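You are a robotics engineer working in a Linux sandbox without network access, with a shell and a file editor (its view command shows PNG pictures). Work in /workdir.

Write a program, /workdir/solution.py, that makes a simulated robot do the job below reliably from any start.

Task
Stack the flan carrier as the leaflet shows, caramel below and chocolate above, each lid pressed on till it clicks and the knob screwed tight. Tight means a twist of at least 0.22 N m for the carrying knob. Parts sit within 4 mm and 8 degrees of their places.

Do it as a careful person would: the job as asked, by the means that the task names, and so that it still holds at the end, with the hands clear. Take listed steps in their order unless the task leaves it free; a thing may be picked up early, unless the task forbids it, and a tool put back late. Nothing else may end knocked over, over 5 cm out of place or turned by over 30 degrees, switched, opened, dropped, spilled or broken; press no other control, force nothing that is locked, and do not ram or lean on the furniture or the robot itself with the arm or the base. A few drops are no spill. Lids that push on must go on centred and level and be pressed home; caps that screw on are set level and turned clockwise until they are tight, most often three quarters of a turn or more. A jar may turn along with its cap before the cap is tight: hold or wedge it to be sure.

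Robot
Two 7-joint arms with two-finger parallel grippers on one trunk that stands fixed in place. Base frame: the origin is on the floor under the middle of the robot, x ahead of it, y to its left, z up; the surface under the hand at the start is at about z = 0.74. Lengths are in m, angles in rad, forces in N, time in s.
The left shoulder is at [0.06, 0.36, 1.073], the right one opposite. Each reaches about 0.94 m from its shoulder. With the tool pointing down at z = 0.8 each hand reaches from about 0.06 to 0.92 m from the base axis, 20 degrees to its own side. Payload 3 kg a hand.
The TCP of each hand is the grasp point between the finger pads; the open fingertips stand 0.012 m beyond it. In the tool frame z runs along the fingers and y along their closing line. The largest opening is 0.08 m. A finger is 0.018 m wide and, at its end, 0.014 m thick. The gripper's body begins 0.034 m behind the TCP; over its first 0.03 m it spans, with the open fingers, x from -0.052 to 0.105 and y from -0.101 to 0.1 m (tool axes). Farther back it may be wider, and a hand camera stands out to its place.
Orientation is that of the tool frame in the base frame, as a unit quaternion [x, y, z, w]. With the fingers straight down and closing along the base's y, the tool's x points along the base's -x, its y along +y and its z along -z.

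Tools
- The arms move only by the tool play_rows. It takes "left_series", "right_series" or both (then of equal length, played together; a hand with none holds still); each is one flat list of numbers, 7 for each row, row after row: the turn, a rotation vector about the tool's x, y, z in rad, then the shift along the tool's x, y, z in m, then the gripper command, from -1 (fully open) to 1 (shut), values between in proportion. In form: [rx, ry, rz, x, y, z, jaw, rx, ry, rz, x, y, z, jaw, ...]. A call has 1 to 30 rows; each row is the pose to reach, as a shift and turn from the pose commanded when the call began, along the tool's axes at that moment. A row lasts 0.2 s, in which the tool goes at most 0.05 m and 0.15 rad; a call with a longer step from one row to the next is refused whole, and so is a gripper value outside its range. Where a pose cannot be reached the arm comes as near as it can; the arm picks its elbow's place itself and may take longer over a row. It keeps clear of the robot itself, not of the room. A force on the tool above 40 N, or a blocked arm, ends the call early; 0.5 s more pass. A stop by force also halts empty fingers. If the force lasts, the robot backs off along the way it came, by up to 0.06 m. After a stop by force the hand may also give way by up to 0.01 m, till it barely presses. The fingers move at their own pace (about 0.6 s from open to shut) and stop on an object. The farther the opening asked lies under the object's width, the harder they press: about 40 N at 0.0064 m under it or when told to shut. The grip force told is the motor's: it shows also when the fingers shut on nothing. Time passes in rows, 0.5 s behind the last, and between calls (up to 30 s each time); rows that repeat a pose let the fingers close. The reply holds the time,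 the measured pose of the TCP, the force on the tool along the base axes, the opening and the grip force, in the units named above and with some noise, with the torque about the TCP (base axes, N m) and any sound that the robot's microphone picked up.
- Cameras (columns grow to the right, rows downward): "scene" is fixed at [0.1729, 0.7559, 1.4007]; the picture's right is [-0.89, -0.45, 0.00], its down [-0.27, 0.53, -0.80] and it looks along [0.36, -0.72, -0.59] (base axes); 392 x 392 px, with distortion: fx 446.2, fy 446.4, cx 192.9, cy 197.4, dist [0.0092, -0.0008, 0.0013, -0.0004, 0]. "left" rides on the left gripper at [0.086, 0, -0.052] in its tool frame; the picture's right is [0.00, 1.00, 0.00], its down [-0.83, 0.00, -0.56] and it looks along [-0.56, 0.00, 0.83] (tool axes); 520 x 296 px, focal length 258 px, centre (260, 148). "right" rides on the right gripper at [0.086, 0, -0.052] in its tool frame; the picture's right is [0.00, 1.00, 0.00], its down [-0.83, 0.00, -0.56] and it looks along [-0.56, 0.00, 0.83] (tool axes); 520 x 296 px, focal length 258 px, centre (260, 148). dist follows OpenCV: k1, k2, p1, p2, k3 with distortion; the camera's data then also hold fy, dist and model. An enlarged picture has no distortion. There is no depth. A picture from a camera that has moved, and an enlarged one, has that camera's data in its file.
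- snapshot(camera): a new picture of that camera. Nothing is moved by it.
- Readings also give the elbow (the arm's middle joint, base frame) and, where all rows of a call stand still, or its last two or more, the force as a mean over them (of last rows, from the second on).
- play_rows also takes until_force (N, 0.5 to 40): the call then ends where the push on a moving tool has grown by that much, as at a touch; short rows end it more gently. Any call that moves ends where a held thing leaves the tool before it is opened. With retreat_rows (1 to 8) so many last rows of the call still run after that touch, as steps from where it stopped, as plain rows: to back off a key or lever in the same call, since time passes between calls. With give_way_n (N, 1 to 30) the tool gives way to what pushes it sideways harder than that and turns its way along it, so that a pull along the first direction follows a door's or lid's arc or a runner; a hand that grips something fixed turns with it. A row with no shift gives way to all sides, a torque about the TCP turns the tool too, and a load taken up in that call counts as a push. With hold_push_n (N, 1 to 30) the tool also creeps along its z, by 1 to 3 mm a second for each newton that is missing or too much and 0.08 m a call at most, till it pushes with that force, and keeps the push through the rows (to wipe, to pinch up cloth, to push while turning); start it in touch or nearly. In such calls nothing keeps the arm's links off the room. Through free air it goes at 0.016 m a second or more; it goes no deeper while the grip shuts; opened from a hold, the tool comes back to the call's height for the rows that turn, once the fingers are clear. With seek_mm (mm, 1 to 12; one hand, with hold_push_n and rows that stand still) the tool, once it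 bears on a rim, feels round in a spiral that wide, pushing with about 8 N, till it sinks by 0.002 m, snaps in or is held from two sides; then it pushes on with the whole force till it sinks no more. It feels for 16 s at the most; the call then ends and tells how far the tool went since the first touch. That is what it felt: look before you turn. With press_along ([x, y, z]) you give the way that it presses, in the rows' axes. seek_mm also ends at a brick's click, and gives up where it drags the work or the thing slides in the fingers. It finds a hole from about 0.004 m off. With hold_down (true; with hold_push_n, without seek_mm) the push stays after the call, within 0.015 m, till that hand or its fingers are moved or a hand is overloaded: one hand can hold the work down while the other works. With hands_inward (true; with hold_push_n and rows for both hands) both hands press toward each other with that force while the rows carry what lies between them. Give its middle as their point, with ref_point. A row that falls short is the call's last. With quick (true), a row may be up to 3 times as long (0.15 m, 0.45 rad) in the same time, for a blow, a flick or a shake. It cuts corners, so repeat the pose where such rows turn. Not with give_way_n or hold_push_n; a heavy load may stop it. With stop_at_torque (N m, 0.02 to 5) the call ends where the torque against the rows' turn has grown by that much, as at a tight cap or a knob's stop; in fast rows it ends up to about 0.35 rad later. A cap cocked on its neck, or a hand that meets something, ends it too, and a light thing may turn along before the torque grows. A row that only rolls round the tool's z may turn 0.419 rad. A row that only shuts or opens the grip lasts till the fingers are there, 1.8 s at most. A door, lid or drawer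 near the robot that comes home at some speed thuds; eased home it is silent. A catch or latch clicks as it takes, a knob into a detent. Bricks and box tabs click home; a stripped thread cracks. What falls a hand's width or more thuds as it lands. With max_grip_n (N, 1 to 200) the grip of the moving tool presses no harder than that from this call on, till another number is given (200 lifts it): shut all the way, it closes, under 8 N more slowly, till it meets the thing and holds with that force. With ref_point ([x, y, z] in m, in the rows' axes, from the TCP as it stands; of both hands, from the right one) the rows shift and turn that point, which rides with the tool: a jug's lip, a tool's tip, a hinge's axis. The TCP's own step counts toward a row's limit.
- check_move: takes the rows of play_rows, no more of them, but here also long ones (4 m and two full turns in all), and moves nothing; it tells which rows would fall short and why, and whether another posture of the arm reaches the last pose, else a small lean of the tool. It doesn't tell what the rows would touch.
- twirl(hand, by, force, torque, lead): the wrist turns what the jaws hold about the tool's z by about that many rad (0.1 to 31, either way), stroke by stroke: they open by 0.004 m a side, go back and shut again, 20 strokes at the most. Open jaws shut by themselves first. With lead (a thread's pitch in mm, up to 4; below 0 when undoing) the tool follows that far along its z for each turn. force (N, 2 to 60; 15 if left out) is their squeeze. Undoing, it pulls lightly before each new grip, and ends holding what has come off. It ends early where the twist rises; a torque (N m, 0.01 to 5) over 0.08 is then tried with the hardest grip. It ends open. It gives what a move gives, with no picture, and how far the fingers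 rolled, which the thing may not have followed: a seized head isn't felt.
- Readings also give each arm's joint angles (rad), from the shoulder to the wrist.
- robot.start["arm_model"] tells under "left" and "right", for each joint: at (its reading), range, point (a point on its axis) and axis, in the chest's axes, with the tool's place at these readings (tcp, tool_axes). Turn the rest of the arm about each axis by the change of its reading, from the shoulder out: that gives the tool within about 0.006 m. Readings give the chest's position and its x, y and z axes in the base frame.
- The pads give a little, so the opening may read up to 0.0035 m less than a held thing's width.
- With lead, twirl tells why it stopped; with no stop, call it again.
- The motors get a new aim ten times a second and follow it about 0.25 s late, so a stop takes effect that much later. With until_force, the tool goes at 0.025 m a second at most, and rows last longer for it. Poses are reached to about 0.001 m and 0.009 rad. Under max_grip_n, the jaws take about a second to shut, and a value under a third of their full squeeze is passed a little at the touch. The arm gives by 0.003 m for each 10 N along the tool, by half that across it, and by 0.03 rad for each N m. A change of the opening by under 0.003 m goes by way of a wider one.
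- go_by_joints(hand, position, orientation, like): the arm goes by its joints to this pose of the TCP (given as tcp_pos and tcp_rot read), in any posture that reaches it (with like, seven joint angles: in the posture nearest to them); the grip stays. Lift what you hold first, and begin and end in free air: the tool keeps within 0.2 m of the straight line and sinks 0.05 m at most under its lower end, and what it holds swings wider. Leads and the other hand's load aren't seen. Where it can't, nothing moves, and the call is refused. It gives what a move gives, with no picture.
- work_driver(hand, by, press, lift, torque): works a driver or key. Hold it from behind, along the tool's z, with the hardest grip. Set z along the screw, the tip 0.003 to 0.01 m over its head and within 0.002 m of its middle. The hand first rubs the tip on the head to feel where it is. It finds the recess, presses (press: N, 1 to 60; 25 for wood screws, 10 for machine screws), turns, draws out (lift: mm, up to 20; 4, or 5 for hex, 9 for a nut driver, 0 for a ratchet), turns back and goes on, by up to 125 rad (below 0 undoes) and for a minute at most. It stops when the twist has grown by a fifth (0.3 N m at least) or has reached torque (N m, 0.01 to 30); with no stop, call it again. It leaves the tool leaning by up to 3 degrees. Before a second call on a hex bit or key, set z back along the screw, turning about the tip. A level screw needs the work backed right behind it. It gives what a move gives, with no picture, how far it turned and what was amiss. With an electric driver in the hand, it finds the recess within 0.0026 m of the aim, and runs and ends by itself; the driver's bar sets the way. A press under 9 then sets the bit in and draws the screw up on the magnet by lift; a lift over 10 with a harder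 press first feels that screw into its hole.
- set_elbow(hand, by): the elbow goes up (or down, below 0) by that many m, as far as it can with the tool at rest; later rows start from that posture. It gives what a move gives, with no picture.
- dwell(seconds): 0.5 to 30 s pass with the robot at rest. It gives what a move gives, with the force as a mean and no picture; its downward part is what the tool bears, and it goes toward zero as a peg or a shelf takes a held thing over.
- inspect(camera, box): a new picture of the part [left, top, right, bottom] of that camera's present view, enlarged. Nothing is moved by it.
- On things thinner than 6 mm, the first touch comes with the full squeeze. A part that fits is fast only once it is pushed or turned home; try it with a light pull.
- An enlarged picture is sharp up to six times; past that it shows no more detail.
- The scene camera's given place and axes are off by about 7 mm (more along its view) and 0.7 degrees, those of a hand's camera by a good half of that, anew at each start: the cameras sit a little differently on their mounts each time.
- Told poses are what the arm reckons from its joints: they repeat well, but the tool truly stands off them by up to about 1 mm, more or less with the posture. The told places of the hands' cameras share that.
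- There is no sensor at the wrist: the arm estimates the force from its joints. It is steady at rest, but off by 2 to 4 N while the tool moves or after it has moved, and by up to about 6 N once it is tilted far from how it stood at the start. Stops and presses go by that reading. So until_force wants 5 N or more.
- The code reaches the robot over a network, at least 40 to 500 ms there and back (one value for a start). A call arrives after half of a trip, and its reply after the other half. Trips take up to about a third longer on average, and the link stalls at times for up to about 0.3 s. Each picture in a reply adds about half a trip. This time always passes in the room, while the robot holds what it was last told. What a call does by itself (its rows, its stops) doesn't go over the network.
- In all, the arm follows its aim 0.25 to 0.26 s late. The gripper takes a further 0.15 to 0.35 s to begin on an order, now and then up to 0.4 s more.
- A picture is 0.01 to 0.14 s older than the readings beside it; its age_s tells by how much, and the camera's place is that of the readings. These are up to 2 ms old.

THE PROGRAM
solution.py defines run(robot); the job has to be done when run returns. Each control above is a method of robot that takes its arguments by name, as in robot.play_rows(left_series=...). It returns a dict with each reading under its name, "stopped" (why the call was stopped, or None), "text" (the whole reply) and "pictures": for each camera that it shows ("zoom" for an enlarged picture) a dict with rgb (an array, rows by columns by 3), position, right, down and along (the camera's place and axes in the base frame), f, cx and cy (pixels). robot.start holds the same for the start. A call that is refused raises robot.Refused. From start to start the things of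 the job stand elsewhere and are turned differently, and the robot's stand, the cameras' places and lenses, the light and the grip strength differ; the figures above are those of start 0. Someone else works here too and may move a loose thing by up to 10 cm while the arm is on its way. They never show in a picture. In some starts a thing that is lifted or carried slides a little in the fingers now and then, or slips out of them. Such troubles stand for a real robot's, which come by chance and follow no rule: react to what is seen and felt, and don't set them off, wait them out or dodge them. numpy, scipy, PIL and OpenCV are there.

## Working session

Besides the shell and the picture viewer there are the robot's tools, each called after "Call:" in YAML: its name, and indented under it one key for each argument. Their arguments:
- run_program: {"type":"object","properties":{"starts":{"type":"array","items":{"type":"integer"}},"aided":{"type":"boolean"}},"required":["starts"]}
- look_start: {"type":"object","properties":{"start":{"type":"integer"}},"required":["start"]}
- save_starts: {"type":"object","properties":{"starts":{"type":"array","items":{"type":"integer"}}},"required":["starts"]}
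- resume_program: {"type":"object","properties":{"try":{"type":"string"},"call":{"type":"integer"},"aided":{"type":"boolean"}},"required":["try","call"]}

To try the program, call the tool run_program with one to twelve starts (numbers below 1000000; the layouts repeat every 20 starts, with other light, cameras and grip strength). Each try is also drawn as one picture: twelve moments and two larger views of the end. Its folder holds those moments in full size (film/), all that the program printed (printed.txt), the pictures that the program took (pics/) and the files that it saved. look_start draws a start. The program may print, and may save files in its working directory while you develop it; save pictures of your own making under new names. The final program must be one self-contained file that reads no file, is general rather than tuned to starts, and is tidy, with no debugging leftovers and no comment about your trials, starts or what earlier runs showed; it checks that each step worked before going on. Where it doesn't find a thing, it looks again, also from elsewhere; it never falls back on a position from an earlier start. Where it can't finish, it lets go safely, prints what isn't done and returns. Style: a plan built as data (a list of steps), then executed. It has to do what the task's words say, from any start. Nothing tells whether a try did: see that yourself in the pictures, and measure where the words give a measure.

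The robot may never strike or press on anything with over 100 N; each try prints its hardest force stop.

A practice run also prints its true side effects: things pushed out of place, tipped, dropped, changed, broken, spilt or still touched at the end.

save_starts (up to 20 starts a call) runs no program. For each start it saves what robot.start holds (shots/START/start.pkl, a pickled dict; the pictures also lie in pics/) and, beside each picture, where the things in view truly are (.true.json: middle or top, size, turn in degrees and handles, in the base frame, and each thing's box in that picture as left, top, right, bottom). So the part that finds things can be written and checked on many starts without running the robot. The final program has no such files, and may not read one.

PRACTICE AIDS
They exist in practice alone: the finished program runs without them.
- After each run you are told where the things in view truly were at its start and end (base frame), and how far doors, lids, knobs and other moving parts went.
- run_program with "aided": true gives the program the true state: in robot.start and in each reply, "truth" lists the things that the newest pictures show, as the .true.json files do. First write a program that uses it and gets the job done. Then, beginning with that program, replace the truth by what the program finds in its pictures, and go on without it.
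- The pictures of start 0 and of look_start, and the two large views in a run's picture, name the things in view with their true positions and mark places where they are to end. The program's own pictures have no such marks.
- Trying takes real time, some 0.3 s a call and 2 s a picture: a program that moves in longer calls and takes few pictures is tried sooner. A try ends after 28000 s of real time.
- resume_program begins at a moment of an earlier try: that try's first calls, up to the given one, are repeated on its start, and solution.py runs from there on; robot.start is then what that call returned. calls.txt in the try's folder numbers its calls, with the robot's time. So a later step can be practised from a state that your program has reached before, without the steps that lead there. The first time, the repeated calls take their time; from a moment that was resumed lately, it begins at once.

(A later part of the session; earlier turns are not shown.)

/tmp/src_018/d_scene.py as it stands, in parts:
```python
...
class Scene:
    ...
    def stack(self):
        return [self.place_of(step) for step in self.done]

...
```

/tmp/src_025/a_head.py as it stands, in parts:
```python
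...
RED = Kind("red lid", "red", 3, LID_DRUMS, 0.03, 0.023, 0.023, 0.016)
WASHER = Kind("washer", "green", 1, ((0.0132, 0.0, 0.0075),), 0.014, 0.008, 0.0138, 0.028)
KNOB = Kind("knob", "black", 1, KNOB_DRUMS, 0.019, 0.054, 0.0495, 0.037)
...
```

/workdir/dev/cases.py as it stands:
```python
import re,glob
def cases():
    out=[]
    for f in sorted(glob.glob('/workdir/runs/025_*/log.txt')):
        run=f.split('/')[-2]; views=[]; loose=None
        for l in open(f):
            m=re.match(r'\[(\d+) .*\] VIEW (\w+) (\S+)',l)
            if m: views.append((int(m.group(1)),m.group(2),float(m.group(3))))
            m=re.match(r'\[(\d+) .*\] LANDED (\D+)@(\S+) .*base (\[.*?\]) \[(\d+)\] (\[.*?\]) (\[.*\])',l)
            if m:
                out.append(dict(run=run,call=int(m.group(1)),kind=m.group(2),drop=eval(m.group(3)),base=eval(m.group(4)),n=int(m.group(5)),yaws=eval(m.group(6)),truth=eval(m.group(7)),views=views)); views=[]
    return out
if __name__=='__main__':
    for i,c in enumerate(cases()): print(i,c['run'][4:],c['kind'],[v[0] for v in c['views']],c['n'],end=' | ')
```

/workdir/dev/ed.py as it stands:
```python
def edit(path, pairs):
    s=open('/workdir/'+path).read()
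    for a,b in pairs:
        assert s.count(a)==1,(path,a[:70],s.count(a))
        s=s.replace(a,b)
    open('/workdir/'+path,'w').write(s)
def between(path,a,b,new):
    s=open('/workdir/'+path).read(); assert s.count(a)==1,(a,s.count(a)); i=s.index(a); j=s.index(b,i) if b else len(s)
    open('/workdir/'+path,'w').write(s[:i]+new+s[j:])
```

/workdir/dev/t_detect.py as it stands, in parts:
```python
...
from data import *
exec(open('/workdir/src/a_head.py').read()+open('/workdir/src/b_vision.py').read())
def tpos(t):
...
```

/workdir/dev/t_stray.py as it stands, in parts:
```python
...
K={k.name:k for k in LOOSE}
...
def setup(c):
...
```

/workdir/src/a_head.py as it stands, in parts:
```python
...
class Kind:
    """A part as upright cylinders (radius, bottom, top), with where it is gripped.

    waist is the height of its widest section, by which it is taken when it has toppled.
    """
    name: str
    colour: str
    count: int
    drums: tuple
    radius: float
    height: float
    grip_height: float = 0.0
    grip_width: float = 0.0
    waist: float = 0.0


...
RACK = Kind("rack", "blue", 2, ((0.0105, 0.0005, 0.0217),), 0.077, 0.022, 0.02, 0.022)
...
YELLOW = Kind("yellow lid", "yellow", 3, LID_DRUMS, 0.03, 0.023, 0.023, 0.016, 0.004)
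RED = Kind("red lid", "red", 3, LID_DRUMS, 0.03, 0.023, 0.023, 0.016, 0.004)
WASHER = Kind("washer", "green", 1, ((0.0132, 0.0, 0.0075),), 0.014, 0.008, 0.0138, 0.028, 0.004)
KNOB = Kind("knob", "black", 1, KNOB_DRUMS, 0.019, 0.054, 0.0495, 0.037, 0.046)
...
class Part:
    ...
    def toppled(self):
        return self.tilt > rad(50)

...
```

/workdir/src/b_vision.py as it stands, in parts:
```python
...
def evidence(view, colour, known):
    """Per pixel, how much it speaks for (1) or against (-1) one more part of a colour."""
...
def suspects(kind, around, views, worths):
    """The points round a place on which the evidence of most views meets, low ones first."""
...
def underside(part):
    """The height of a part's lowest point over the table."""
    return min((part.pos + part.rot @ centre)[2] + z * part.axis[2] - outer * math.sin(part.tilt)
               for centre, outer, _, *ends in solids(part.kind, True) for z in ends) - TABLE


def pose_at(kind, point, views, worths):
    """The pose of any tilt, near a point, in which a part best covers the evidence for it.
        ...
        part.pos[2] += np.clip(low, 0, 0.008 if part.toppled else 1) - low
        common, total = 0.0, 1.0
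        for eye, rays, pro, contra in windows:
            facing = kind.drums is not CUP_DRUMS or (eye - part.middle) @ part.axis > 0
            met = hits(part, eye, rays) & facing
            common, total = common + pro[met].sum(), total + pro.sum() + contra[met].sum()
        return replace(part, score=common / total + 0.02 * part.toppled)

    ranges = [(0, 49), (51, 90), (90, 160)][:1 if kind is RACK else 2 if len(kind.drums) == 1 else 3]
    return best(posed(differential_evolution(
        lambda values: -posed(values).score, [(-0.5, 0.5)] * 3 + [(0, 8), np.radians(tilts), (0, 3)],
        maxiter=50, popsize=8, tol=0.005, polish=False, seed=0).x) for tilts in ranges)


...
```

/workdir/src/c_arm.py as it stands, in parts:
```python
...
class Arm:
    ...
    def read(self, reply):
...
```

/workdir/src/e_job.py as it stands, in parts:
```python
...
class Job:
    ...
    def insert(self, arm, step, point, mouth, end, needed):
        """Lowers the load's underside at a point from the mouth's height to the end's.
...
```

```bash
cd /workdir && cat src/e_job.py; cat dev/debug.py
```

```text
# ---------------------------------------------------------------- the job

ROD_TOP = TABLE + BASE.height
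LOWEST_OVER_ROD = ROD_TOP - 0.029
SEARCH_GRID = [np.array([x, y, TABLE]) for x in (0.42, 0.68) for y in (-0.25, 0.0, 0.25, 0.5)]
PROBES = ((0, 0), (0.0015, 0), (-0.0015, 0), (0, 0.0015), (0, -0.0015), (0.003, 0), (-0.003, 0))

PLAN = [
    Step("thread", SHORT, 0.008),
    Step("thread", RACK, 0.028, 0),
    *[Step("seat", CARAMEL, 0.012, 0, ring) for ring in range(3)],
    *[Step("press", YELLOW, 0.0455, 0, ring) for ring in range(3)],
    Step("align", RACK, 0.028, 0),
    Step("thread", LONG, 0.05),
    Step("thread", RACK, 0.09, 1),
    *[Step("seat", CHOCOLATE, 0.074, 1, ring) for ring in range(3)],
    *[Step("press", RED, 0.1075, 1, ring) for ring in range(3)],
    Step("thread", WASHER, 0.112, drop=0.007),
    Step("align", RACK, 0.09, 1),
    Step("align", RACK, 0.028, 0, vital=False),
    Step("align", RACK, 0.09, 1),
    Step("start", KNOB, 0.127),
    Step("screw", KNOB, 0.127),
    Step("tighten", KNOB, 0.12),
    Step("inspect", KNOB, 0.12),
]


class Job:
    """Carries out the steps of the plan."""

    def __init__(self, robot):
        self.robot = robot
        self.scene = Scene(robot)
        self.last_seen = self.scene.centre
        self.screwed = 0.0

    # ------------------------------------------------------------ taking parts

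    def find(self, kind, placers, tried):
        """The part, arm and pose for a grip on a kind of part; searches if none is known."""
        places = [self.last_seen, *sorted(SEARCH_GRID, key=lambda point: gap(point, self.last_seen))]
        while True:
            choice = self.scene.choose_grip(kind, placers, tried)
            if choice:
                return choice
            if not places:
                raise Trouble(f"no {kind.name} was found that a hand can get at")
            self.retrieve(kind, places.pop(0))

    def pick(self, kind, placers):
        """Grips a part of a kind, looking for it again on the way; returns the arm."""
        scene, tried = self.scene, []
        for _ in range(8):
            part, arm, grip = self.find(kind, placers, tried)
            log("grip", arm.side, part, f"yaw {math.degrees(grip.yaw):.0f} tilt {math.degrees(grip.tilt):.0f} room {clearance([grip], scene.obstacles(part), opening_for(part)):.3f}")  #D
            self.last_seen = part.pos
            tried.append(grip)
            arm.set_opening(opening_for(part))
            scene.travel(arm, hovering(grip))
            view = arm.look()
            scene.loose.remove(part)
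            seen = fit(part, [view], level_freedom(kind), others=[*scene.stack.parts, *scene.loose])
            log("hover", seen, part)  #D
            rivals = [other for other in scene.notice(view) if other.kind is not kind and overlap(other, seen)]
            if not convincing(seen, view) or best([seen, *rivals]).score > seen.score + 0.1:
                scene.phantoms.append(part)
                continue
            scene.loose = [other for other in scene.loose if not overlap(other, seen)]
            grip = replace(grip, pos=grip.pos + seen.pos - part.pos)
            if self.close_on(arm, seen, grip):
                return arm
            arm.go(arm.pose.at(hovering(grip).pos[2]))
            scene.loose.append(replace(seen, score=0.5))
            self.retrieve(kind, seen.pos)
        raise Trouble(f"no {kind.name} could be gripped")

    def close_on(self, arm, part, grip):
        """Lowers the fingers round a part, shuts them and measures how it sits in them."""
        kind = part.kind
        if arm.feel(hovering(grip).raised(-0.01), grip) and arm.pos[2] > grip.pos[2] + 0.002:
            log("blocked", arm.pos)  #D
            return False
        seen = fit(part, [arm.look()], level_freedom(kind))
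        log("level", seen, part)  #D
        if seen.score < 0.3:
            return False
        arm.settle(replace(grip, pos=grip.pos + seen.pos - part.pos))
        arm.shut()
        if not -0.0045 < arm.width - kind.grip_width < 0.002:
            log("width", arm.width)  #D
            arm.let_go(0.02)
            return False
        held = fit(seen, [arm.look()], level_freedom(kind), (0.003, 0.0012))
        arm.held, arm.lean, arm.heard = held if held.score > 0.3 else seen, grip.tilt, ""
        log("held", held, seen, in_tool(arm), arm.width)  #D
        return True

    def set_down(self, arm, placers):
        """Stands the held part on a free spot of the table."""
        scene = self.scene
        for _ in range(3):
            pose = scene.free_spot(arm, placers)
            scene.travel(arm, hovering(pose))
            view = arm.look()
            scene.notice(view, [arm.held])
            if gap(scene.free_spot(arm, placers).pos, pose.pos) < 0.01:
                break
        if not arm.feel(pose.raised(0.008), expected=0.006):
            arm.feel(pose.raised(-0.003), step=0.0015, expected=0.012)
        part = Part(arm.held.kind, at_height(arm.held.middle, TABLE), spin(arm.held.yaw), SET_DOWN)
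        arm.let_go()
        scene.loose.append(part)
        arm.go(arm.pose.at(HOVER))
        log("down", part)  #D

    def retrieve(self, kind, point):
        """Searches round a place; a part that has toppled or landed on something is stood on a free spot."""
        scene = self.scene
        part = scene.search(kind, point)
        ways = scene.ways_to_take(part) if part else []
        if not ways:
            return

        def cost(way):
            room, _, grip = way
            lean = righting_lean(part, grip)
            return abs(lean - np.clip(lean, *LEANS)) + 0.3 * abs(lean) - 100 * min(room, 0.007)

        _, arm, grip = min(ways, key=cost)
        log("rescue", arm.side, grip.pos, np.degrees([grip.yaw, grip.tilt, righting_lean(part, grip)]).round(), round(_, 4))  #D
        arm.set_opening(opening_for(part))
        scene.travel(arm, hovering(grip))
        arm.feel(hovering(grip).raised(-0.01), grip)
        arm.shut()
        log("rescue grip", arm.pos, arm.width)  #D
        if abs(arm.width - part.grip_width) > 0.006:
            arm.let_go(0.02)
            arm.go(arm.pose.at(hovering(grip).pos[2]))
            raise Trouble(f"the fallen {kind.name} could not be gripped")
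        arm.held, arm.lean = part, float(np.clip(righting_lean(part, grip), *LEANS))
        outward = at_height(part.middle - scene.stack.base.pos, 0)
        under = BASE.radius + kind.radius + 0.005 - np.linalg.norm(outward)
        if under > 0 and underside(part) < 0.012 and scene.stack.top_tier is not None:
            arm.feel(replace(grip, pos=arm.pos + outward / np.linalg.norm(outward) * under + 0.003 * UP))
        self.set_down(arm, scene.arms)

    def fetch(self, step):
        """Returns an arm that holds the step's part upright and can reach its place."""
        arms = self.scene.arms
        place = self.scene.stack.place_of(step).pos
        placers = [arm for arm in arms if gap(arm.shoulder, place) < 0.76] or [self.scene.nearest_arm(place)]
        for _ in range(4):
            arm = next((arm for arm in arms if arm.held), None) or self.pick(step.kind, placers)
            if arm in placers and arm.lean == 0:
                return arm
            self.set_down(arm, placers)
        raise Trouble(f"the {step.kind.name} could not be brought within reach")

    # ------------------------------------------------------------ finding the place

    def goal_yaw(self, tier):
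        """The lower rack is to face the reader as in the leaflet, the upper one to match the lower."""
        return self.scene.stack.yaws[0] if tier else self.scene.facing

    def yaw_for(self, arm, step):
        """How the hand is turned at a place: rings in line, and the rod clear of hand and camera."""
        place = self.scene.stack.place_of(step)
        easiest = arm.azimuth(place.pos) / 2
        if step.kind is RACK:
            return easiest + wrap(arm.pose.yaw + self.goal_yaw(step.tier) - arm.held.yaw - easiest, TAU / 3)
        if step.ring is None:
            return easiest
        outward = place.yaw + step.ring * TAU / 3
        return min((wrap(outward + rad(angle)) for angle in (144, -144, 32, -32)),
                   key=lambda yaw: abs(yaw - easiest))

    def check_load(self, arm, view):
        """Measures how far the held part has sunk in the fingers; if it sits badly, sets it down."""
        held, kind = arm.held, arm.held.kind
        now = best(fit(held, [view], "zc" if kind is RACK else "z", reaches)
                   for reaches in ((0.0012,), (0.006, 0.003, 0.0012)))
        log("load", now, held, f"was {held.score:.2f}", arm.width)  #D
        arm.held = now
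        hanging = arm.pos[2] - now.pos[2]
        if now.score < 0.5 * held.score or hanging > min(kind.grip_height + 0.006, kind.height + 0.008):
            self.set_down(arm, [arm])
            raise Trouble(f"the {kind.name} slid in the fingers")

    def hover(self, arm, step, height):
        """Brings the load to a height over its place and measures both there; lets a spinning rack come to rest."""
        scene = self.scene
        for attempt in range(6):
            place = scene.stack.place_of(step)
            pose = arm.pose_for(at_height(place.pos, height), self.yaw_for(arm, step))
            if not arm.reaches(pose):
                raise Trouble(f"the {arm.side} hand no longer reaches the place")
            scene.travel(arm, pose)
            view = arm.look()
            self.check_load(arm, view)
            stack = scene.stack.measured(view, [arm.held])
            if not stack:
                scene.find_stack(arm)
                continue
            scene.stack = stack
            if gap(stack.place_of(step).pos, place.pos) < 0.006:
                return view
            if attempt:
                arm.dwell(5 * attempt)
        raise Trouble("the place could not be measured")

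    def insert(self, arm, step, point, mouth, end, needed):
        """Lowers the load's underside at a point from the mouth's height to the end's.

        It has to get below the needed height; if it lands on the rim, it tries beside it.
        """
        yaw = self.yaw_for(arm, step)
        for ahead, aside in PROBES:
            aim = point + spin(yaw) @ [ahead, aside, 0]
            above = arm.pose_for(at_height(aim, mouth + 0.005), yaw)
            if arm.feel(above):
                log("touched above", arm.pos, above.pos)  #D
                break
            arm.settle(above)
            arm.feel(above.raised(end - mouth - 0.005), step=0.002, expected=min(needed - end, 0.006))
            log("insert", (ahead, aside), ((arm.held.pos - at_height(point, end)) * 1000).round(1), arm.force)  #D
            if arm.held.pos[2] < needed or arm.clicked:
                return
            arm.move(arm.pose.at(above.pos[2] + 0.005))
            self.check_load(arm, arm.look())
        raise Trouble(f"the {step.kind.name} would not go on")

    def confirm(self, arm, step):
        """Looks at the stack, and books a step if its part is seen at its place."""
        scene = self.scene
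        for view in scene.overlook(arm):
            stack = scene.stack.plus(step).found(view)
            if stack and stack.shows(step, view):
                scene.stack = stack
                return True
        return False

    def leave(self, arm, step):
        """Lets go, and rises clear of the stack to see that the part stays."""
        part = arm.held
        arm.let_go()
        if not self.confirm(arm, step):
            raise Astray(part, "is not at its place")

    def recover(self, step, part):
        """Looks for a part that has gone astray; tells whether it has done its step by itself."""
        arm = self.scene.nearest_hand(part.pos)
        self.last_seen = part.pos
        astray(part)  #D
        if (part.kind is step.kind and gap(part.pos, self.scene.stack.base.pos) < BASE.radius + 0.02
                and (step.action != "press" or arm.clicked) and self.confirm(arm, step)):
            return True
        self.retrieve(part.kind, part.pos)
        return False

    # ------------------------------------------------------------ the actions

    def thread(self, step):
        """Slips a part over the rod and lets it down as far as the hand can follow."""
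        scene, arm = self.scene, self.fetch(step)
        self.hover(arm, step, ROD_TOP + 0.025)
        end = max(TABLE + step.height + step.drop, LOWEST_OVER_ROD - (arm.pos[2] - arm.held.pos[2]))
        self.insert(arm, step, scene.stack.base.pos, ROD_TOP, end, ROD_TOP - 0.011)
        view = arm.look()
        stack = scene.stack.measured(view, [arm.held])
        if not stack or gap(stack.base.pos, arm.held.pos) > 0.005:
            raise Trouble(f"the {step.kind.name} is not on the rod")
        scene.stack = stack.turned(step.tier, arm.held.yaw) if step.kind is RACK else stack
        self.leave(arm, step)

    def seat(self, step):
        """Hangs a cup in its ring."""
        arm, z = self.fetch(step), TABLE + step.height
        self.hover(arm, step, z + 0.085)
        self.insert(arm, step, self.scene.stack.place_of(step).pos, z + 0.02, z - 0.005, z + 0.005)
        self.leave(arm, step)

    def press(self, step):
        """Sets a lid on the middle of its cup and presses till it clicks."""
        arm, z = self.fetch(step), TABLE + step.height
        view = self.hover(arm, step, z + 0.055)
        stack = self.scene.stack
        cup = next(stack.place_of(other) for other in stack.steps
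                   if (other.action, other.tier, other.ring) == ("seat", step.tier, step.ring))
        seen = fit(cup, [view], reaches=(0.003, 0.0012), others=[arm.held, *stack.parts])
        log("cup", seen, cup)  #D
        self.insert(arm, step, (seen if seen.score > 0.4 else cup).pos, z + 0.008, z - 0.005, z + 0.0045)
        for force in (10, 15, 20, 25, None):
            if arm.clicked:
                break
            if force is None:
                raise Trouble(f"the {step.kind.name} did not click")
            arm.move(arm.pose.raised(-0.006), step=0.0007, until_force=force)
            log("press", force, round((arm.held.pos[2] - z) * 1000, 1), arm.heard)  #D
        self.leave(arm, step)

    def align(self, step):
        """Turns a rack, which spins freely on the rod, till its cups are in line."""
        scene = self.scene
        lead = self.lead_by_lid if step.tier == scene.stack.top_tier else self.push_from_side
        for slack in (1.5, 2.5, 3.5, 4.5, 0):
            self.measure_racks()
            off = wrap(self.goal_yaw(step.tier) - scene.stack.yaws[step.tier], TAU / 3)
            log("off", round(math.degrees(off), 1))  #D
            if abs(off) < rad(2 if slack else 4):
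                return
            if slack:
                lead(step.tier, off + math.copysign(rad(slack), off))
        raise Trouble("the rack would not stay in line")

    def measure_racks(self):
        scene = self.scene
        view = scene.find_stack(scene.nearest_arm(scene.stack.base.pos))
        if scene.stack.top_tier:
            scene.stack = scene.stack.with_lower_rack(view)
        return view

    def swing(self, arm, tier, start, angle):
        """Takes the fingers round the rod by an angle, and a rack with them."""
        stack = self.scene.stack
        angles = np.linspace(0, angle, 4 + int(abs(angle) / 0.045))
        arm.play([start.swung(stack.base.pos, turned) for turned in (*angles, angle)], until_force=10)
        self.scene.stack = stack.turned(tier, stack.yaws[tier] + arm.pose.yaw - start.yaw)

    def lead_by_lid(self, tier, angle):
        """Turns the top rack with the handle of a lid loose between the fingers."""
        scene, stack = self.scene, self.scene.stack
        arm = scene.nearest_arm(stack.base.pos)
        lid = min((step for step in stack.steps if (step.action, step.tier) == ("press", tier)),
                  key=lambda step: gap(arm.shoulder, stack.place_of(step).pos))
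        fork = Pose(stack.place_of(lid).grip_point + 0.002 * UP, self.yaw_for(arm, lid))
        arm.set_opening(lid.kind.grip_width + 0.016)
        scene.travel(arm, fork.raised(0.035))
        if not arm.feel(fork):
            arm.settle(fork)
            arm.set_opening(lid.kind.grip_width + 0.0015)
            arm.stay(2)
            self.swing(arm, tier, fork, angle)
        arm.let_go()

    def push_from_side(self, tier, angle):
        """Turns the covered rack with shut fingers that lean into the gap between two lids."""
        scene, centre = self.scene, self.scene.stack.base.pos
        angle += math.copysign(rad(4), angle)
        others = np.concatenate([scene.cloud, *map(surface, scene.loose)])
        ways = []
        for arm, ring in product(scene.arms, range(3)):
            inward = scene.stack.yaws[tier] + ring * TAU / 3
            point = centre + 0.052 * UP - 0.057 * heading(inward)
            start = Pose(point, arm.unwound(inward, point), rad(-38))
            poses = [start.swung(centre, share * angle).backed(by) for share in (0, 0.5, 1) for by in (0, 0.04)]
            if all(map(arm.reaches, poses)) and clearance(poses, others, 0) > 0.008:
                ways.append((arm, start))
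        if not ways:
            raise Trouble("no hand can get at the lower rack")
        arm, start = min(ways, key=lambda way: gap(way[0].shoulder, way[1].pos))
        arm.set_opening(0)
        scene.travel(arm, start.backed(0.04))
        if not arm.feel(start.backed(0.012)):
            arm.settle(start.backed(0.012))
            if not arm.feel(start, step=0.002):
                self.swing(arm, tier, start, angle)
        log("pushed", arm.pos, arm.force)  #D
        arm.go(arm.pose.backed(0.04))
        arm.let_go(0.08)

    def start(self, step):
        """Sets the knob on the thread."""
        scene, arm = self.scene, self.fetch(step)
        self.hover(arm, step, ROD_TOP + 0.025)
        self.insert(arm, step, scene.stack.base.pos, ROD_TOP, TABLE + step.height - 0.007, ROD_TOP - 0.006)
        scene.stack = replace(scene.stack.plus(step), base=Part(BASE, at_height(arm.held.pos, TABLE)))
        arm.held = None

    def at_knob(self, step):
        """Returns the arm whose fingers are round the knob on the rod; brings them there if they are not."""
        scene = self.scene
        arm = scene.nearest_hand(scene.stack.base.pos)
        if np.linalg.norm(arm.pos - scene.stack.place_of(step).grip_point) > 0.02:
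            scene.find_stack(arm)
            knob = scene.stack.place_of(step)
            grip = Pose(knob.grip_point, self.yaw_for(arm, step))
            arm.set_opening(opening_for(knob))
            scene.travel(arm, grip.raised(0.03))
            arm.feel(grip)
            arm.settle(grip)
        return arm

    def screw(self, step):
        """Runs the knob down the thread till it meets the washer."""
        arm = self.at_knob(step)
        for _ in range(6):
            reply = arm.read(self.robot.twirl(hand=arm.side, by=float(np.clip(42 - self.screwed, 4, 25)),
                                              force=20, torque=0.3, lead=1.25))
            self.screwed += reply["fingers rolled"]
            log("twirl", self.screwed, reply["stopped"], arm.pos)  #D
            if reply["stopped"] and self.screwed > 30:
                arm.let_go(0.004)
                return
        arm.let_go(0.004)
        raise Trouble("the knob did not come to a stop")

    def tighten(self, step):
        """Turns the knob on till the pads slip on it, pressing down so that the base stays put."""
        arm = self.at_knob(step)
        arm.go(Pose(at_height(arm.pos, TABLE + step.height + KNOB.grip_height), self.yaw_for(arm, step) + 0.4))
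        idle = np.mean([self.roll(arm) for _ in range(5)])
        arm.shut(max_grip_n=28)
        arm.feel(arm.pose.raised(-0.005), step=0.001, expected=0.006)
        push = {"hold_push_n": 8, "hold_down": True}
        arm.stay(5, **push)
        twists = []
        while len(twists) < 9 and sum(twists[-4:]) < 4 * 0.38:
            twists.append(self.roll(arm, **push) - idle)
        log("twists", np.round(twists, 2), round(idle, 2), arm.pos, arm.width)  #D
        arm.let_go(0.02)
        if np.mean(twists[-4:]) < 0.28:
            raise Trouble("the knob did not get tight")

    @staticmethod
    def roll(arm, **options):
        """Rolls the hand a little clockwise; returns the twist against it."""
        arm.play_rows([0, 0, 0.025, 0, 0, 0, arm.jaw] + [0, 0, 0.05, 0, 0, 0, arm.jaw] * 3, **options)
        return arm.twist

    def inspect(self, step):
        """Sees that the knob sits on the washer and that the racks have stayed in line."""
        view = self.measure_racks()
        lower, upper = self.scene.stack.yaws
        if abs(wrap(upper - lower, TAU / 3)) > rad(8):
            raise Trouble("the racks are out of line")
        if not self.scene.stack.shows(step, view):
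            raise Trouble("the knob is not seen at its place")

    # ------------------------------------------------------------ running the plan

    def carry_out(self, step):
        """Does one step, beginning it afresh after a mishap; tells whether it worked."""
        mishap = None
        for _ in range(6 if step.vital else 2):
            log("==", step.action, step.kind.name, step.ring)  #D
            try:
                if not (isinstance(mishap, Astray) and self.recover(step, mishap.part)):
                    getattr(self, step.action)(step)
                return True
            except (Trouble, self.robot.Refused) as trouble:
                print(f"{step.action} {step.kind.name}: {trouble}")
                log("TROUBLE", trouble)  #D
                mishap = trouble
        return False

    def finish(self):
        """Puts down what is still held and takes both hands away."""
        scene = self.scene
        for arm in scene.arms:
            try:
                if arm.held:
                    self.set_down(arm, scene.arms)
                scene.park(arm)
                arm.let_go(0.08)
            except (Trouble, self.robot.Refused) as trouble:
                print(f"Taking the {arm.side} hand away: {trouble}")


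def run(robot):
    job, left = Job(robot), list(PLAN)
    try:
        job.scene.survey()
        for step in PLAN:
            if job.carry_out(step):
                left.remove(step)
            elif step.vital:
                break
    except (Trouble, robot.Refused) as trouble:
        print("survey:", trouble)
    job.finish()
    if left:
        print("Not done: " + ", ".join(f"{step.action} {step.kind.name}" for step in left))
    else:
        print("The carrier is stacked and its knob is tight.")
    summary(job)  #D

# ---- development aids
import time as _time
_T = {"truth": [], "t": 0.0, "calls": 0, "t0": _time.time()}
def _fmt(x):
    if isinstance(x, np.ndarray): return str(np.round(x, 4).tolist())
    return str(x)
def _true(p):
    best = None
    for t in _T["truth"]:
        c = np.array(t["centre"], float)
        if "rack" in t["name"] and "cup rack" in t["name"]: c = c + 0.012 * heading(rad(t["yaw"] + 90))
        w = {"base": "base", "short spacer": "short", "long spacer": "long", "rack": "rack", "caramel cup": "caramel", "chocolate cup": "chocolate", "yellow lid": "lid", "red lid": "lid", "washer": "washer", "knob": "knob"}[p.kind.name]
        if w in t["name"] and gap(c, p.pos) < 0.015 and abs(t["foot_top_z"][0] - p.pos[2]) < 0.02:
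            best = f" T({(p.pos[0]-c[0])*1e3:.1f},{(p.pos[1]-c[1])*1e3:.1f},{(p.pos[2]-t['foot_top_z'][0])*1e3:.1f})" + (f"y{t['yaw']}" if p.kind is RACK else "") + (f"tilt{t['tilt']}" if t["tilt"] else "")
    return best or ""
def log(*items):
    out, prev = [], None
    for x in items:
        if isinstance(x, Part):
            if prev is None:
                out.append(f"{x.kind.name}@{x.pos[0]:.4f},{x.pos[1]:.4f},{x.pos[2]:.4f} s{x.score:.2f}" + (f" y{math.degrees(wrap(x.yaw-math.pi, TAU/3)):.1f}" if x.kind is RACK else "") + _true(x)); prev = x
            else:
                d = (prev.pos - x.pos) * 1e3; out.append(f"d({d[0]:.1f},{d[1]:.1f},{d[2]:.1f})" + (f" dy{math.degrees(wrap(prev.yaw-x.yaw)):.1f}" if x.kind is RACK else "")); prev = None
        else: out.append(_fmt(x))
    out = [o.replace(",0.7400", "") for o in out]
    _T.setdefault("log", []).append(f"[{_T['calls']} {_T['t']:.0f} {_time.time()-_T['t0']:.0f}] " + " ".join(out))
    open("log.txt", "a").write(_T["log"][-1] + "\n")
def in_tool(arm): return (arm.rot.T @ (arm.held.pos - arm.pos) * 1e3).round(1)
def traced(reply):
    _T["calls"] += 1
    if "truth" in reply and reply.get("pictures"): _T["truth"] = reply["truth"]
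    return reply
def trace(arm, reply):
    if reply["t"] == 0: return
    _T["calls"] += 1; _T["t"] = reply["t"]
    extra = [l[:160] for l in reply["text"].split("\n") if l and not l.startswith(("stops so", "t:", "left_", "right_", "chest", "left joints", "right joints", "truth")) and "changed by as much as was asked" not in l]
    if extra: log("   !", arm.side, arm.pos, extra)
def report(scene):
    log("lens", [((a.lens.shift*1e3).round(1).tolist(), np.degrees(a.lens.twist).round(2).tolist()) for a in scene.arms], "facing", round(math.degrees(scene.facing), 1), "cloud", len(scene.cloud))
    log("base", scene.stack.base)
    log("loose", " ".join(f"{p.kind.name}@{p.pos[0]:.3f},{p.pos[1]:.3f}:{p.score:.1f}" for p in scene.loose))
    np.save("cloud.npy", scene.cloud)
def summary(job):
    log("end", [round(math.degrees(wrap(y - math.pi, TAU/3)),1) for y in job.scene.stack.yaws], f"real {_time.time()-_T['t0']:.0f}s cpu {_time.process_time():.0f}s")
def astray(part):
    log("ASTRAY", part, [(t["name"], t["centre"], t["tilt"]) for t in _T["truth"] if gap(t["centre"], part.pos) < 0.15])
```

```bash
cd /workdir && python - <<'E'
import sys; sys.path.insert(0,'dev')
from ed import edit
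edit('src/a_head.py',[("0.014, 0.008, 0.0138, 0.028, 0.004)","0.014, 0.008, 0.0138, 0.028)"),
 ("    waist is the height of its widest section, by which it is taken when it has toppled.\n","    waist is the height of its widest section, by which it is taken when it has toppled;\n    a part that is too flat to topple has none.\n")])
edit('src/b_vision.py',[("ranges = [(0, 49), (51, 90), (90, 160)][:1 if kind is RACK else 2 if len(kind.drums) == 1 else 3]",
 "ranges = [(0, 49), (51, 90), (90, 151)][:min(len(kind.drums) + 1, 3) if kind.waist else 1]")])
E
python dev/build.py && cat dev/t_stray.py && time python dev/t_stray.py 16 27 60
```

```text
1845 lines
import sys,time,re; sys.path.insert(0,'/workdir/dev')
exec(open('/workdir/dev/ov.py').read())
from cases import cases
K={k.name:k for k in LOOSE}
C=cases(); LL={}
STEPS=[s for s in PLAN if s.action in('thread','seat','press')]
def setup(c):
    run=c['run']
    if run not in LL: LL[run]=lenses_of(run)
    views=[view_at(run,LL[run],call,w) for call,side,w in c['views']]
    sc=Scene.__new__(Scene); sc.loose=[]; sc.phantoms=[]; sc.cloud=np.load(f'/workdir/runs/{run}/cloud.npy'); sc.centre=np.array(c['base'])
    steps=[]
    for l in open(f'/workdir/runs/{run}/log.txt'):
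        if int(l[1:].split()[0])>c['views'][0][0]: break
        if '] loose ' in l:
            sc.loose=[Part(K[n.strip()],np.array([float(x),float(y),TABLE]),score=float(s)) for n,x,y,s in re.findall(r'([a-z ]+)@([-\d.]+),([-\d.]+):([\d.]+)',l.split('] loose ')[1])]
        m=re.search(r'\] held \D+@([-\d.]+),([-\d.]+)',l)
        if m: sc.loose=[p for p in sc.loose if gap(p.pos,[float(v) for v in m.groups()])>0.02]
        m=re.search(r'== (\w+) (\D+) (\w+)$',l.strip())
        if m:
            key=[s for s in STEPS if (s.action,s.kind.name,str(s.ring))==m.groups()]
            if key:
                st=key[0] if key[0].kind is not RACK else key[int(any(s.kind is LONG for s in steps))]
                if st not in steps: steps.append(st)
        if 'SKIPPED' in l and steps: steps.pop()
    sc.stack=Stack(Part(BASE,np.array(c['base'])),tuple(c['yaws']),tuple(steps[:c['n']]))
    for v in views:
        st=sc.stack.found(v)
        if st: sc.stack=st; break
    return sc,views
def sil(view,part,im):
    px=np.stack(np.meshgrid(np.arange(view.width),np.arange(view.height)),-1)
    m=hits(part,view.eye,view.rays(px.reshape(-1,2)),whole=True).reshape(px.shape[:2]).astype(np.uint8)
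    im[(cv2.dilate(m,np.ones((3,3)))-m)>0]=(0,255,0)
if __name__=='__main__':
  for i in map(int,sys.argv[1:]):
    c=C[i]; kind=K[c['kind']]; t0=time.time()
    sc,views=setup(c); point=np.array(c['drop'])
    known=[*sc.stack.parts,*(p for p in sc.loose if p.score>0.8)]
    worths=[evidence(v,kind.colour,known) for v in views]
    tree=cKDTree(sc.cloud); out=[]
    for p in [p for p in suspects(kind,point,views,worths) if tree.query(p)[0]>0.015 and sum(v.inside(v.project(p),10) for v in views)>1][:1 if kind is RACK else 3]:
        r=pose_at(kind,p,views,worths)
        if r.score<0.6: out.append(f'({r.score:.2f})'); continue
        txt=f'{(r.pos+r.axis*kind.height/2).round(3)} t{math.degrees(r.tilt):.0f} s{r.score:.2f}'
        if not r.toppled:
            r=fit(r,views,'xyzabc' if kind is RACK else 'xyzab',others=known); txt=f'{(r.pos+r.axis*kind.height/2).round(3)} t{math.degrees(r.tilt):.0f} low{underside(r)*1e3:.0f} e{r.score:.2f} '+txt[txt.index(' t'):]
        out.append(txt)
    print(i,kind.name,[(t[1],t[2]) for t in c['truth'] if kind.name.split()[-1] in t[0]][-2:],f'{time.time()-t0:.0f}s','\n      ',' | '.join(out),flush=True)
16 yellow lid [((0.647, -0.028, 0.757), 12)] 8s 
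       [ 0.648 -0.024  0.753] t149 s0.94 | (0.14)
27 yellow lid [((0.632, 0.178, 0.754), 145)] 17s 
       [0.63  0.176 0.754] t149 s1.01 | (0.39) | (0.29)
60 washer [] 3s 
       [0.566 0.028 0.744] t16 low-4 e0.95  t40 s0.77
real	0m28.366s
user	0m28.293s
sys	0m0.232s
```

```bash
cd /workdir && cat > /tmp/t16.py <<'E'
import sys; sys.argv=['x']
src=open('/workdir/dev/t_stray.py').read().replace("if __name__=='__main__':","if False:")
exec(src)
import builtins
ob=best
def best(parts):
    parts=list(parts)
    if parts and parts[0].kind in (YELLOW,RED): print('   ',[(round(math.degrees(p.tilt)),round(p.score,3),round(underside(p)*1e3)) for p in parts])
    return ob(parts)
for i,c in enumerate(C):
    if 'lid' not in c['kind']: continue
    kind=K[c['kind']]
    sc,views=setup(c); point=np.array(c['drop'])
    known=[*sc.stack.parts,*(p for p in sc.loose if p.score>0.8)]
    worths=[evidence(v,kind.colour,known) for v in views]
    tree=cKDTree(sc.cloud)
    print(i,len(views),[(t[1],t[2]) for t in c['truth'] if 'lid' in t[0] and t[2]][-2:])
    for p in [p for p in suspects(kind,point,views,worths) if tree.query(p)[0]>0.015][:1]:
        pose_at(kind,p,views,worths)
E
time python /tmp/t16.py
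```

```text
2 2 [((0.593, 0.167, 0.801), 11)]
    [(29, np.float32(0.863), 19), (51, np.float32(0.829), 8), (131, np.float32(0.83), 8)]
5 3 []
    [(4, np.float32(0.964), 0), (51, np.float32(0.767), 0), (150, np.float32(0.875), 0)]
12 3 [((0.557, 0.156, 0.757), 11)]
    [(7, np.float32(0.97), 5), (51, np.float32(0.772), 0), (151, np.float32(0.919), 0)]
16 2 [((0.647, -0.028, 0.757), 12)]
    [(18, np.float32(0.94), 4), (51, np.float32(0.85), 0), (149, np.float32(0.94), 0)]
17 3 [((0.714, -0.073, 0.756), 9), ((0.647, -0.028, 0.757), 12)]
    [(7, np.float32(0.892), 3), (51, np.float32(0.736), 0), (149, np.float32(0.862), 0)]
20 2 [((0.714, -0.074, 0.756), 9)]
    [(18, np.float32(0.878), 9), (56, np.float32(0.89), 8), (126, np.float32(0.87), 7)]
27 2 [((0.632, 0.178, 0.754), 145)]
    [(30, np.float32(0.988), 4), (51, np.float32(0.985), 0), (149, np.float32(1.008), 1)]
32 3 [((0.631, 0.177, 0.754), 145)]
    [(3, np.float32(0.986), 0), (51, np.float32(0.781), 0), (146, np.float32(0.845), 0)]
38 3 []
    [(4, np.float32(0.987), 0), (51, np.float32(0.745), 0), (148, np.float32(0.843), 0)]
44 2 [((0.503, 0.166, 0.863), 9)]
    [(37, np.float32(0.621), 56), (53, np.float32(0.355), 8), (129, np.float32(0.35), 8)]
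50 3 []
    [(4, np.float32(0.967), 0), (51, np.float32(0.774), 0), (146, np.float32(0.844), 0)]
52 3 []
    [(5, np.float32(0.777), 89), (54, np.float32(0.272), 8), (133, np.float32(0.273), 8)]
57 3 []
    [(4, np.float32(0.973), 0), (51, np.float32(0.758), 0), (149, np.float32(0.858), 0)]
59 3 [((0.599, 0.115, 0.797), 1)]
    [(7, np.float32(0.981), 0), (51, np.float32(0.777), 0), (151, np.float32(0.871), 0)]
64 3 [((0.465, 0.08, 0.8), 8)]
    [(19, np.float32(0.811), 22), (51, np.float32(0.741), 8), (138, np.float32(0.754), 8)]
71 3 [((0.604, 0.108, 0.878), 37)]
    [(29, np.float32(0.915), 116), (57, np.float32(0.18), 8), (128, np.float32(0.171), 8)]
real	1m37.803s
user	1m37.434s
sys	0m0.504s
```

Call:
run_program:
  starts: [35,32,14,38]
  aided: true

```text
start 35: the program ran to its end; ended at 1190 s after 541 calls; force stops 0; side effects: none; picture: runs/026_start35/film.png
truly, at the start (base frame, m): flan carrier base middle [0.54, 0.18, 0.808], turned -90.0 degrees; short spacer middle [0.394, 0.091, 0.75], turned -101.0 degrees; cup rack middle [0.4, 0.475, 0.751], turned -37.0 degrees; caramel flan cup middle [0.361, 0.279, 0.76], turned -3.0 degrees; caramel flan cup middle [0.722, -0.078, 0.76], turned -174.0 degrees; caramel flan cup middle [0.666, 0.242, 0.76], turned -99.0 degrees; long spacer middle [0.344, -0.11, 0.76], turned 19.0 degrees; cup rack middle [0.603, 0.423, 0.751], turned -101.0 degrees; chocolate flan cup middle [0.366, 0.182, 0.76], turned 101.0 degrees; chocolate flan cup middle [0.475, 0.058, 0.76], turned -86.0 degrees; chocolate flan cup middle [0.449, 0.324, 0.76], turned 160.0 degrees; thick washer middle [0.399, -0.151, 0.744], turned 116.0 degrees; flan lid middle [0.634, -0.048, 0.751], turned -108.0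 degrees; flan lid middle [0.336, -0.009, 0.751], turned 69.0 degrees; flan lid middle [0.483, -0.15, 0.751], turned -13.0 degrees; flan lid middle [0.501, -0.057, 0.751], turned 98.0 degrees
truly, at the end (base frame, m): flan carrier base middle [0.543, 0.178, 0.808], turned -90.0 degrees; short spacer middle [0.542, 0.178, 0.758], turned 136.0 degrees; cup rack middle [0.549, 0.188, 0.779], turned 149.0 degrees; caramel flan cup middle [0.568, 0.219, 0.772], turned 131.0 degrees; caramel flan cup middle [0.494, 0.177, 0.772], turned -164.0 degrees; caramel flan cup middle [0.567, 0.136, 0.772], turned -31.0 degrees; long spacer middle [0.543, 0.177, 0.81], turned 3.0 degrees; cup rack middle [0.548, 0.188, 0.841], turned 151.0 degrees; chocolate flan cup middle [0.494, 0.176, 0.834], turned -33.0 degrees; chocolate flan cup middle [0.566, 0.22, 0.834], turned -24.0 degrees; chocolate flan cup middle [0.567, 0.135, 0.834], turned -128.0 degrees; thick washer middle [0.542, 0.178, 0.856], turned -147.0 degrees; flan lid middle [0.568, 0.219, 0.797], turned -138.0 degrees; flan lid middle [0.567, 0.136, 0.797], turned 79.0 degrees; flan lid middle [0.494, 0.177, 0.797], turned -150.0 degrees; flan lid middle [0.567, 0.135, 0.859], turned 146.0 degrees
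The carrier is stacked and its knob is tight.

start 32: the program ran to its end; ended at 1018 s after 487 calls; force stops 0; side effects: none; picture: runs/026_start32/film.png
truly, at the start (base frame, m): flan carrier base middle [0.59, 0.08, 0.808], turned -90.0 degrees; short spacer middle [0.404, -0.141, 0.75], turned -135.0 degrees; cup rack middle [0.413, 0.369, 0.751], turned -63.0 degrees; caramel flan cup middle [0.42, 0.029, 0.76], turned -76.0 degrees; caramel flan cup middle [0.784, -0.227, 0.76], turned -28.0 degrees; caramel flan cup middle [0.624, 0.217, 0.76], turned -73.0 degrees; long spacer middle [0.386, -0.206, 0.76], turned -153.0 degrees; cup rack middle [0.606, 0.35, 0.751], turned 167.0 degrees; chocolate flan cup middle [0.449, 0.223, 0.76], turned -85.0 degrees; chocolate flan cup middle [0.561, -0.048, 0.76], turned -96.0 degrees; chocolate flan cup middle [0.423, 0.135, 0.76], turned 27.0 degrees; thick washer middle [0.42, -0.277, 0.744], turned 164.0 degrees; flan lid middle [0.551, -0.161, 0.751], turned 81.0 degrees; flan lid middle [0.44, -0.06, 0.751], turned -91.0 degrees; flan lid middle [0.561, -0.256, 0.751], turned 34.0 degrees; flan lid middle [0.465, -0.208, 0.751], turned 7.0 degrees
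truly, at the end (base frame, m): flan carrier base middle [0.589, 0.079, 0.808], turned -90.0 degrees; short spacer middle [0.588, 0.079, 0.758], turned -72.0 degrees; cup rack middle [0.595, 0.089, 0.779], turned 147.0 degrees; caramel flan cup middle [0.611, 0.037, 0.772], turned -117.0 degrees; caramel flan cup middle [0.541, 0.08, 0.772], turned -85.0 degrees; caramel flan cup middle [0.615, 0.119, 0.772], turned -52.0 degrees; long spacer middle [0.589, 0.079, 0.81], turned -163.0 degrees; cup rack middle [0.595, 0.089, 0.841], turned 148.0 degrees; chocolate flan cup middle [0.541, 0.081, 0.834], turned -83.0 degrees; chocolate flan cup middle [0.611, 0.037, 0.834], turned 157.0 degrees; chocolate flan cup middle [0.613, 0.121, 0.834], turned 91.0 degrees; thick washer middle [0.588, 0.079, 0.856], turned -137.0 degrees; flan lid middle [0.615, 0.119, 0.797], turned 76.0 degrees; flan lid middle [0.611, 0.037, 0.797], turned -177.0 degrees; flan lid middle [0.541, 0.08, 0.797], turned 17.0 degrees; flan lid middle [0.613, 0.121, 0.859], turned -13.0 degrees
The carrier is stacked and its knob is tight.

start 14: the program ran to its end; ended at 1598 s after 599 calls; force stops 0; side effects: none; picture: runs/026_start14/film.png
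truly, at the start (base frame, m): flan carrier base middle [0.64, 0.23, 0.808], turned -90.0 degrees; short spacer middle [0.589, -0.142, 0.75], turned -69.0 degrees; cup rack middle [0.526, 0.52, 0.751], turned -66.0 degrees; caramel flan cup middle [0.514, 0.245, 0.76], turned 178.0 degrees; caramel flan cup middle [0.821, -0.076, 0.76], turned 37.0 degrees; caramel flan cup middle [0.679, 0.36, 0.76], turned -91.0 degrees; long spacer middle [0.54, 0.022, 0.76], turned -173.0 degrees; cup rack middle [0.85, 0.563, 0.751], turned -15.0 degrees; chocolate flan cup middle [0.438, 0.328, 0.76], turned 153.0 degrees; chocolate flan cup middle [0.768, 0.258, 0.76], turned 38.0 degrees; chocolate flan cup middle [0.558, 0.354, 0.76], turned -3.0 degrees; thick washer middle [0.494, -0.123, 0.744], turned -118.0 degrees; flan lid middle [0.738, 0.068, 0.751], turned -152.0 degrees; flan lid middle [0.436, 0.193, 0.751], turned 3.0 degrees; flan lid middle [0.575, -0.061, 0.751], turned -32.0 degrees; flan lid middle [0.45, -0.043, 0.751], turned 84.0 degrees
truly, at the end (base frame, m): flan carrier base middle [0.64, 0.229, 0.808], turned -90.0 degrees; short spacer middle [0.641, 0.23, 0.758], turned 20.0 degrees; cup rack middle [0.629, 0.23, 0.779], turned -93.0 degrees; caramel flan cup middle [0.666, 0.269, 0.772], turned 157.0 degrees; caramel flan cup middle [0.594, 0.231, 0.772], turned 173.0 degrees; long spacer middle [0.64, 0.23, 0.81], turned -148.0 degrees; cup rack middle [0.646, 0.219, 0.841], turned 27.0 degrees; chocolate flan cup middle [0.666, 0.27, 0.834], turned 141.0 degrees; chocolate flan cup middle [0.663, 0.187, 0.834], turned 127.0 degrees; chocolate flan cup middle [0.593, 0.233, 0.834], turned 65.0 degrees; thick washer middle [0.64, 0.23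, 0.856], turned -83.0 degrees; flan lid middle [0.663, 0.187, 0.797], turned -172.0 degrees; flan lid middle [0.666, 0.269, 0.797], turned -23.0 degrees; flan lid middle [0.594, 0.231, 0.797], turned -36.0 degrees; flan lid middle [0.666, 0.27, 0.859], turned 88.0 degrees; flan lid middle [0.663, 0.187, 0.859], turned -66.0 degrees
seat caramel cup: the caramel cup slid in the fingers
The carrier is stacked and its knob is tight.

start 38: the program ran to its end; ended at 1160 s after 535 calls; force stops 2, the hardest at 40 N; side effects: none; picture: runs/026_start38/film.png
truly, at the start (base frame, m): flan carrier base middle [0.51, 0.076, 0.808], turned -90.0 degrees; short spacer middle [0.363, -0.204, 0.75], turned -143.0 degrees; cup rack middle [0.412, 0.365, 0.751], turned 10.0 degrees; caramel flan cup middle [0.387, 0.122, 0.76], turned 0.0 degrees; caramel flan cup middle [0.637, 0.033, 0.76], turned -114.0 degrees; caramel flan cup middle [0.363, 0.235, 0.76], turned 84.0 degrees; long spacer middle [0.482, -0.229, 0.76], turned -126.0 degrees; cup rack middle [0.582, 0.369, 0.751], turned -2.0 degrees; chocolate flan cup middle [0.452, 0.228, 0.76], turned -163.0 degrees; chocolate flan cup middle [0.475, -0.071, 0.76], turned -96.0 degrees; chocolate flan cup middle [0.604, 0.219, 0.76], turned 172.0 degrees; thick washer middle [0.433, -0.196, 0.744], turned 40.0 degrees; flan lid middle [0.626, -0.141, 0.751], turned -69.0 degrees; flan lid middle [0.378, -0.01, 0.751], turned 102.0 degrees; flan lid middle [0.547, -0.248, 0.751], turned -173.0 degrees; flan lid middle [0.54, -0.162, 0.751], turned 2.0 degrees
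truly, at the end (base frame, m): flan carrier base middle [0.51, 0.076, 0.808], turned -90.0 degrees; short spacer middle [0.51, 0.077, 0.758], turned -79.0 degrees; cup rack middle [0.516, 0.066, 0.779], turned 30.0 degrees; caramel flan cup middle [0.533, 0.035, 0.772], turned 0.0 degrees; caramel flan cup middle [0.462, 0.077, 0.772], turned -114.0 degrees; caramel flan cup middle [0.534, 0.117, 0.772], turned -1.0 degrees; long spacer middle [0.51, 0.077, 0.81], turned -126.0 degrees; cup rack middle [0.498, 0.076, 0.841], turned -89.0 degrees; chocolate flan cup middle [0.534, 0.118, 0.834], turned -32.0 degrees; chocolate flan cup middle [0.534, 0.035, 0.834], turned -152.0 degrees; chocolate flan cup middle [0.462, 0.075, 0.834], turned -166.0 degrees; thick washer middle [0.51, 0.077, 0.856], turned 44.0 degrees; flan lid middle [0.533, 0.035, 0.797], turned -137.0 degrees; flan lid middle [0.534, 0.117, 0.797], turned 75.0 degrees; flan lid middle [0.462, 0.077, 0.797], turned -91.0 degrees; flan lid middle [0.534, 0.035, 0.859], turned -38.0 degrees
The carrier is stacked and its knob is tight.
```

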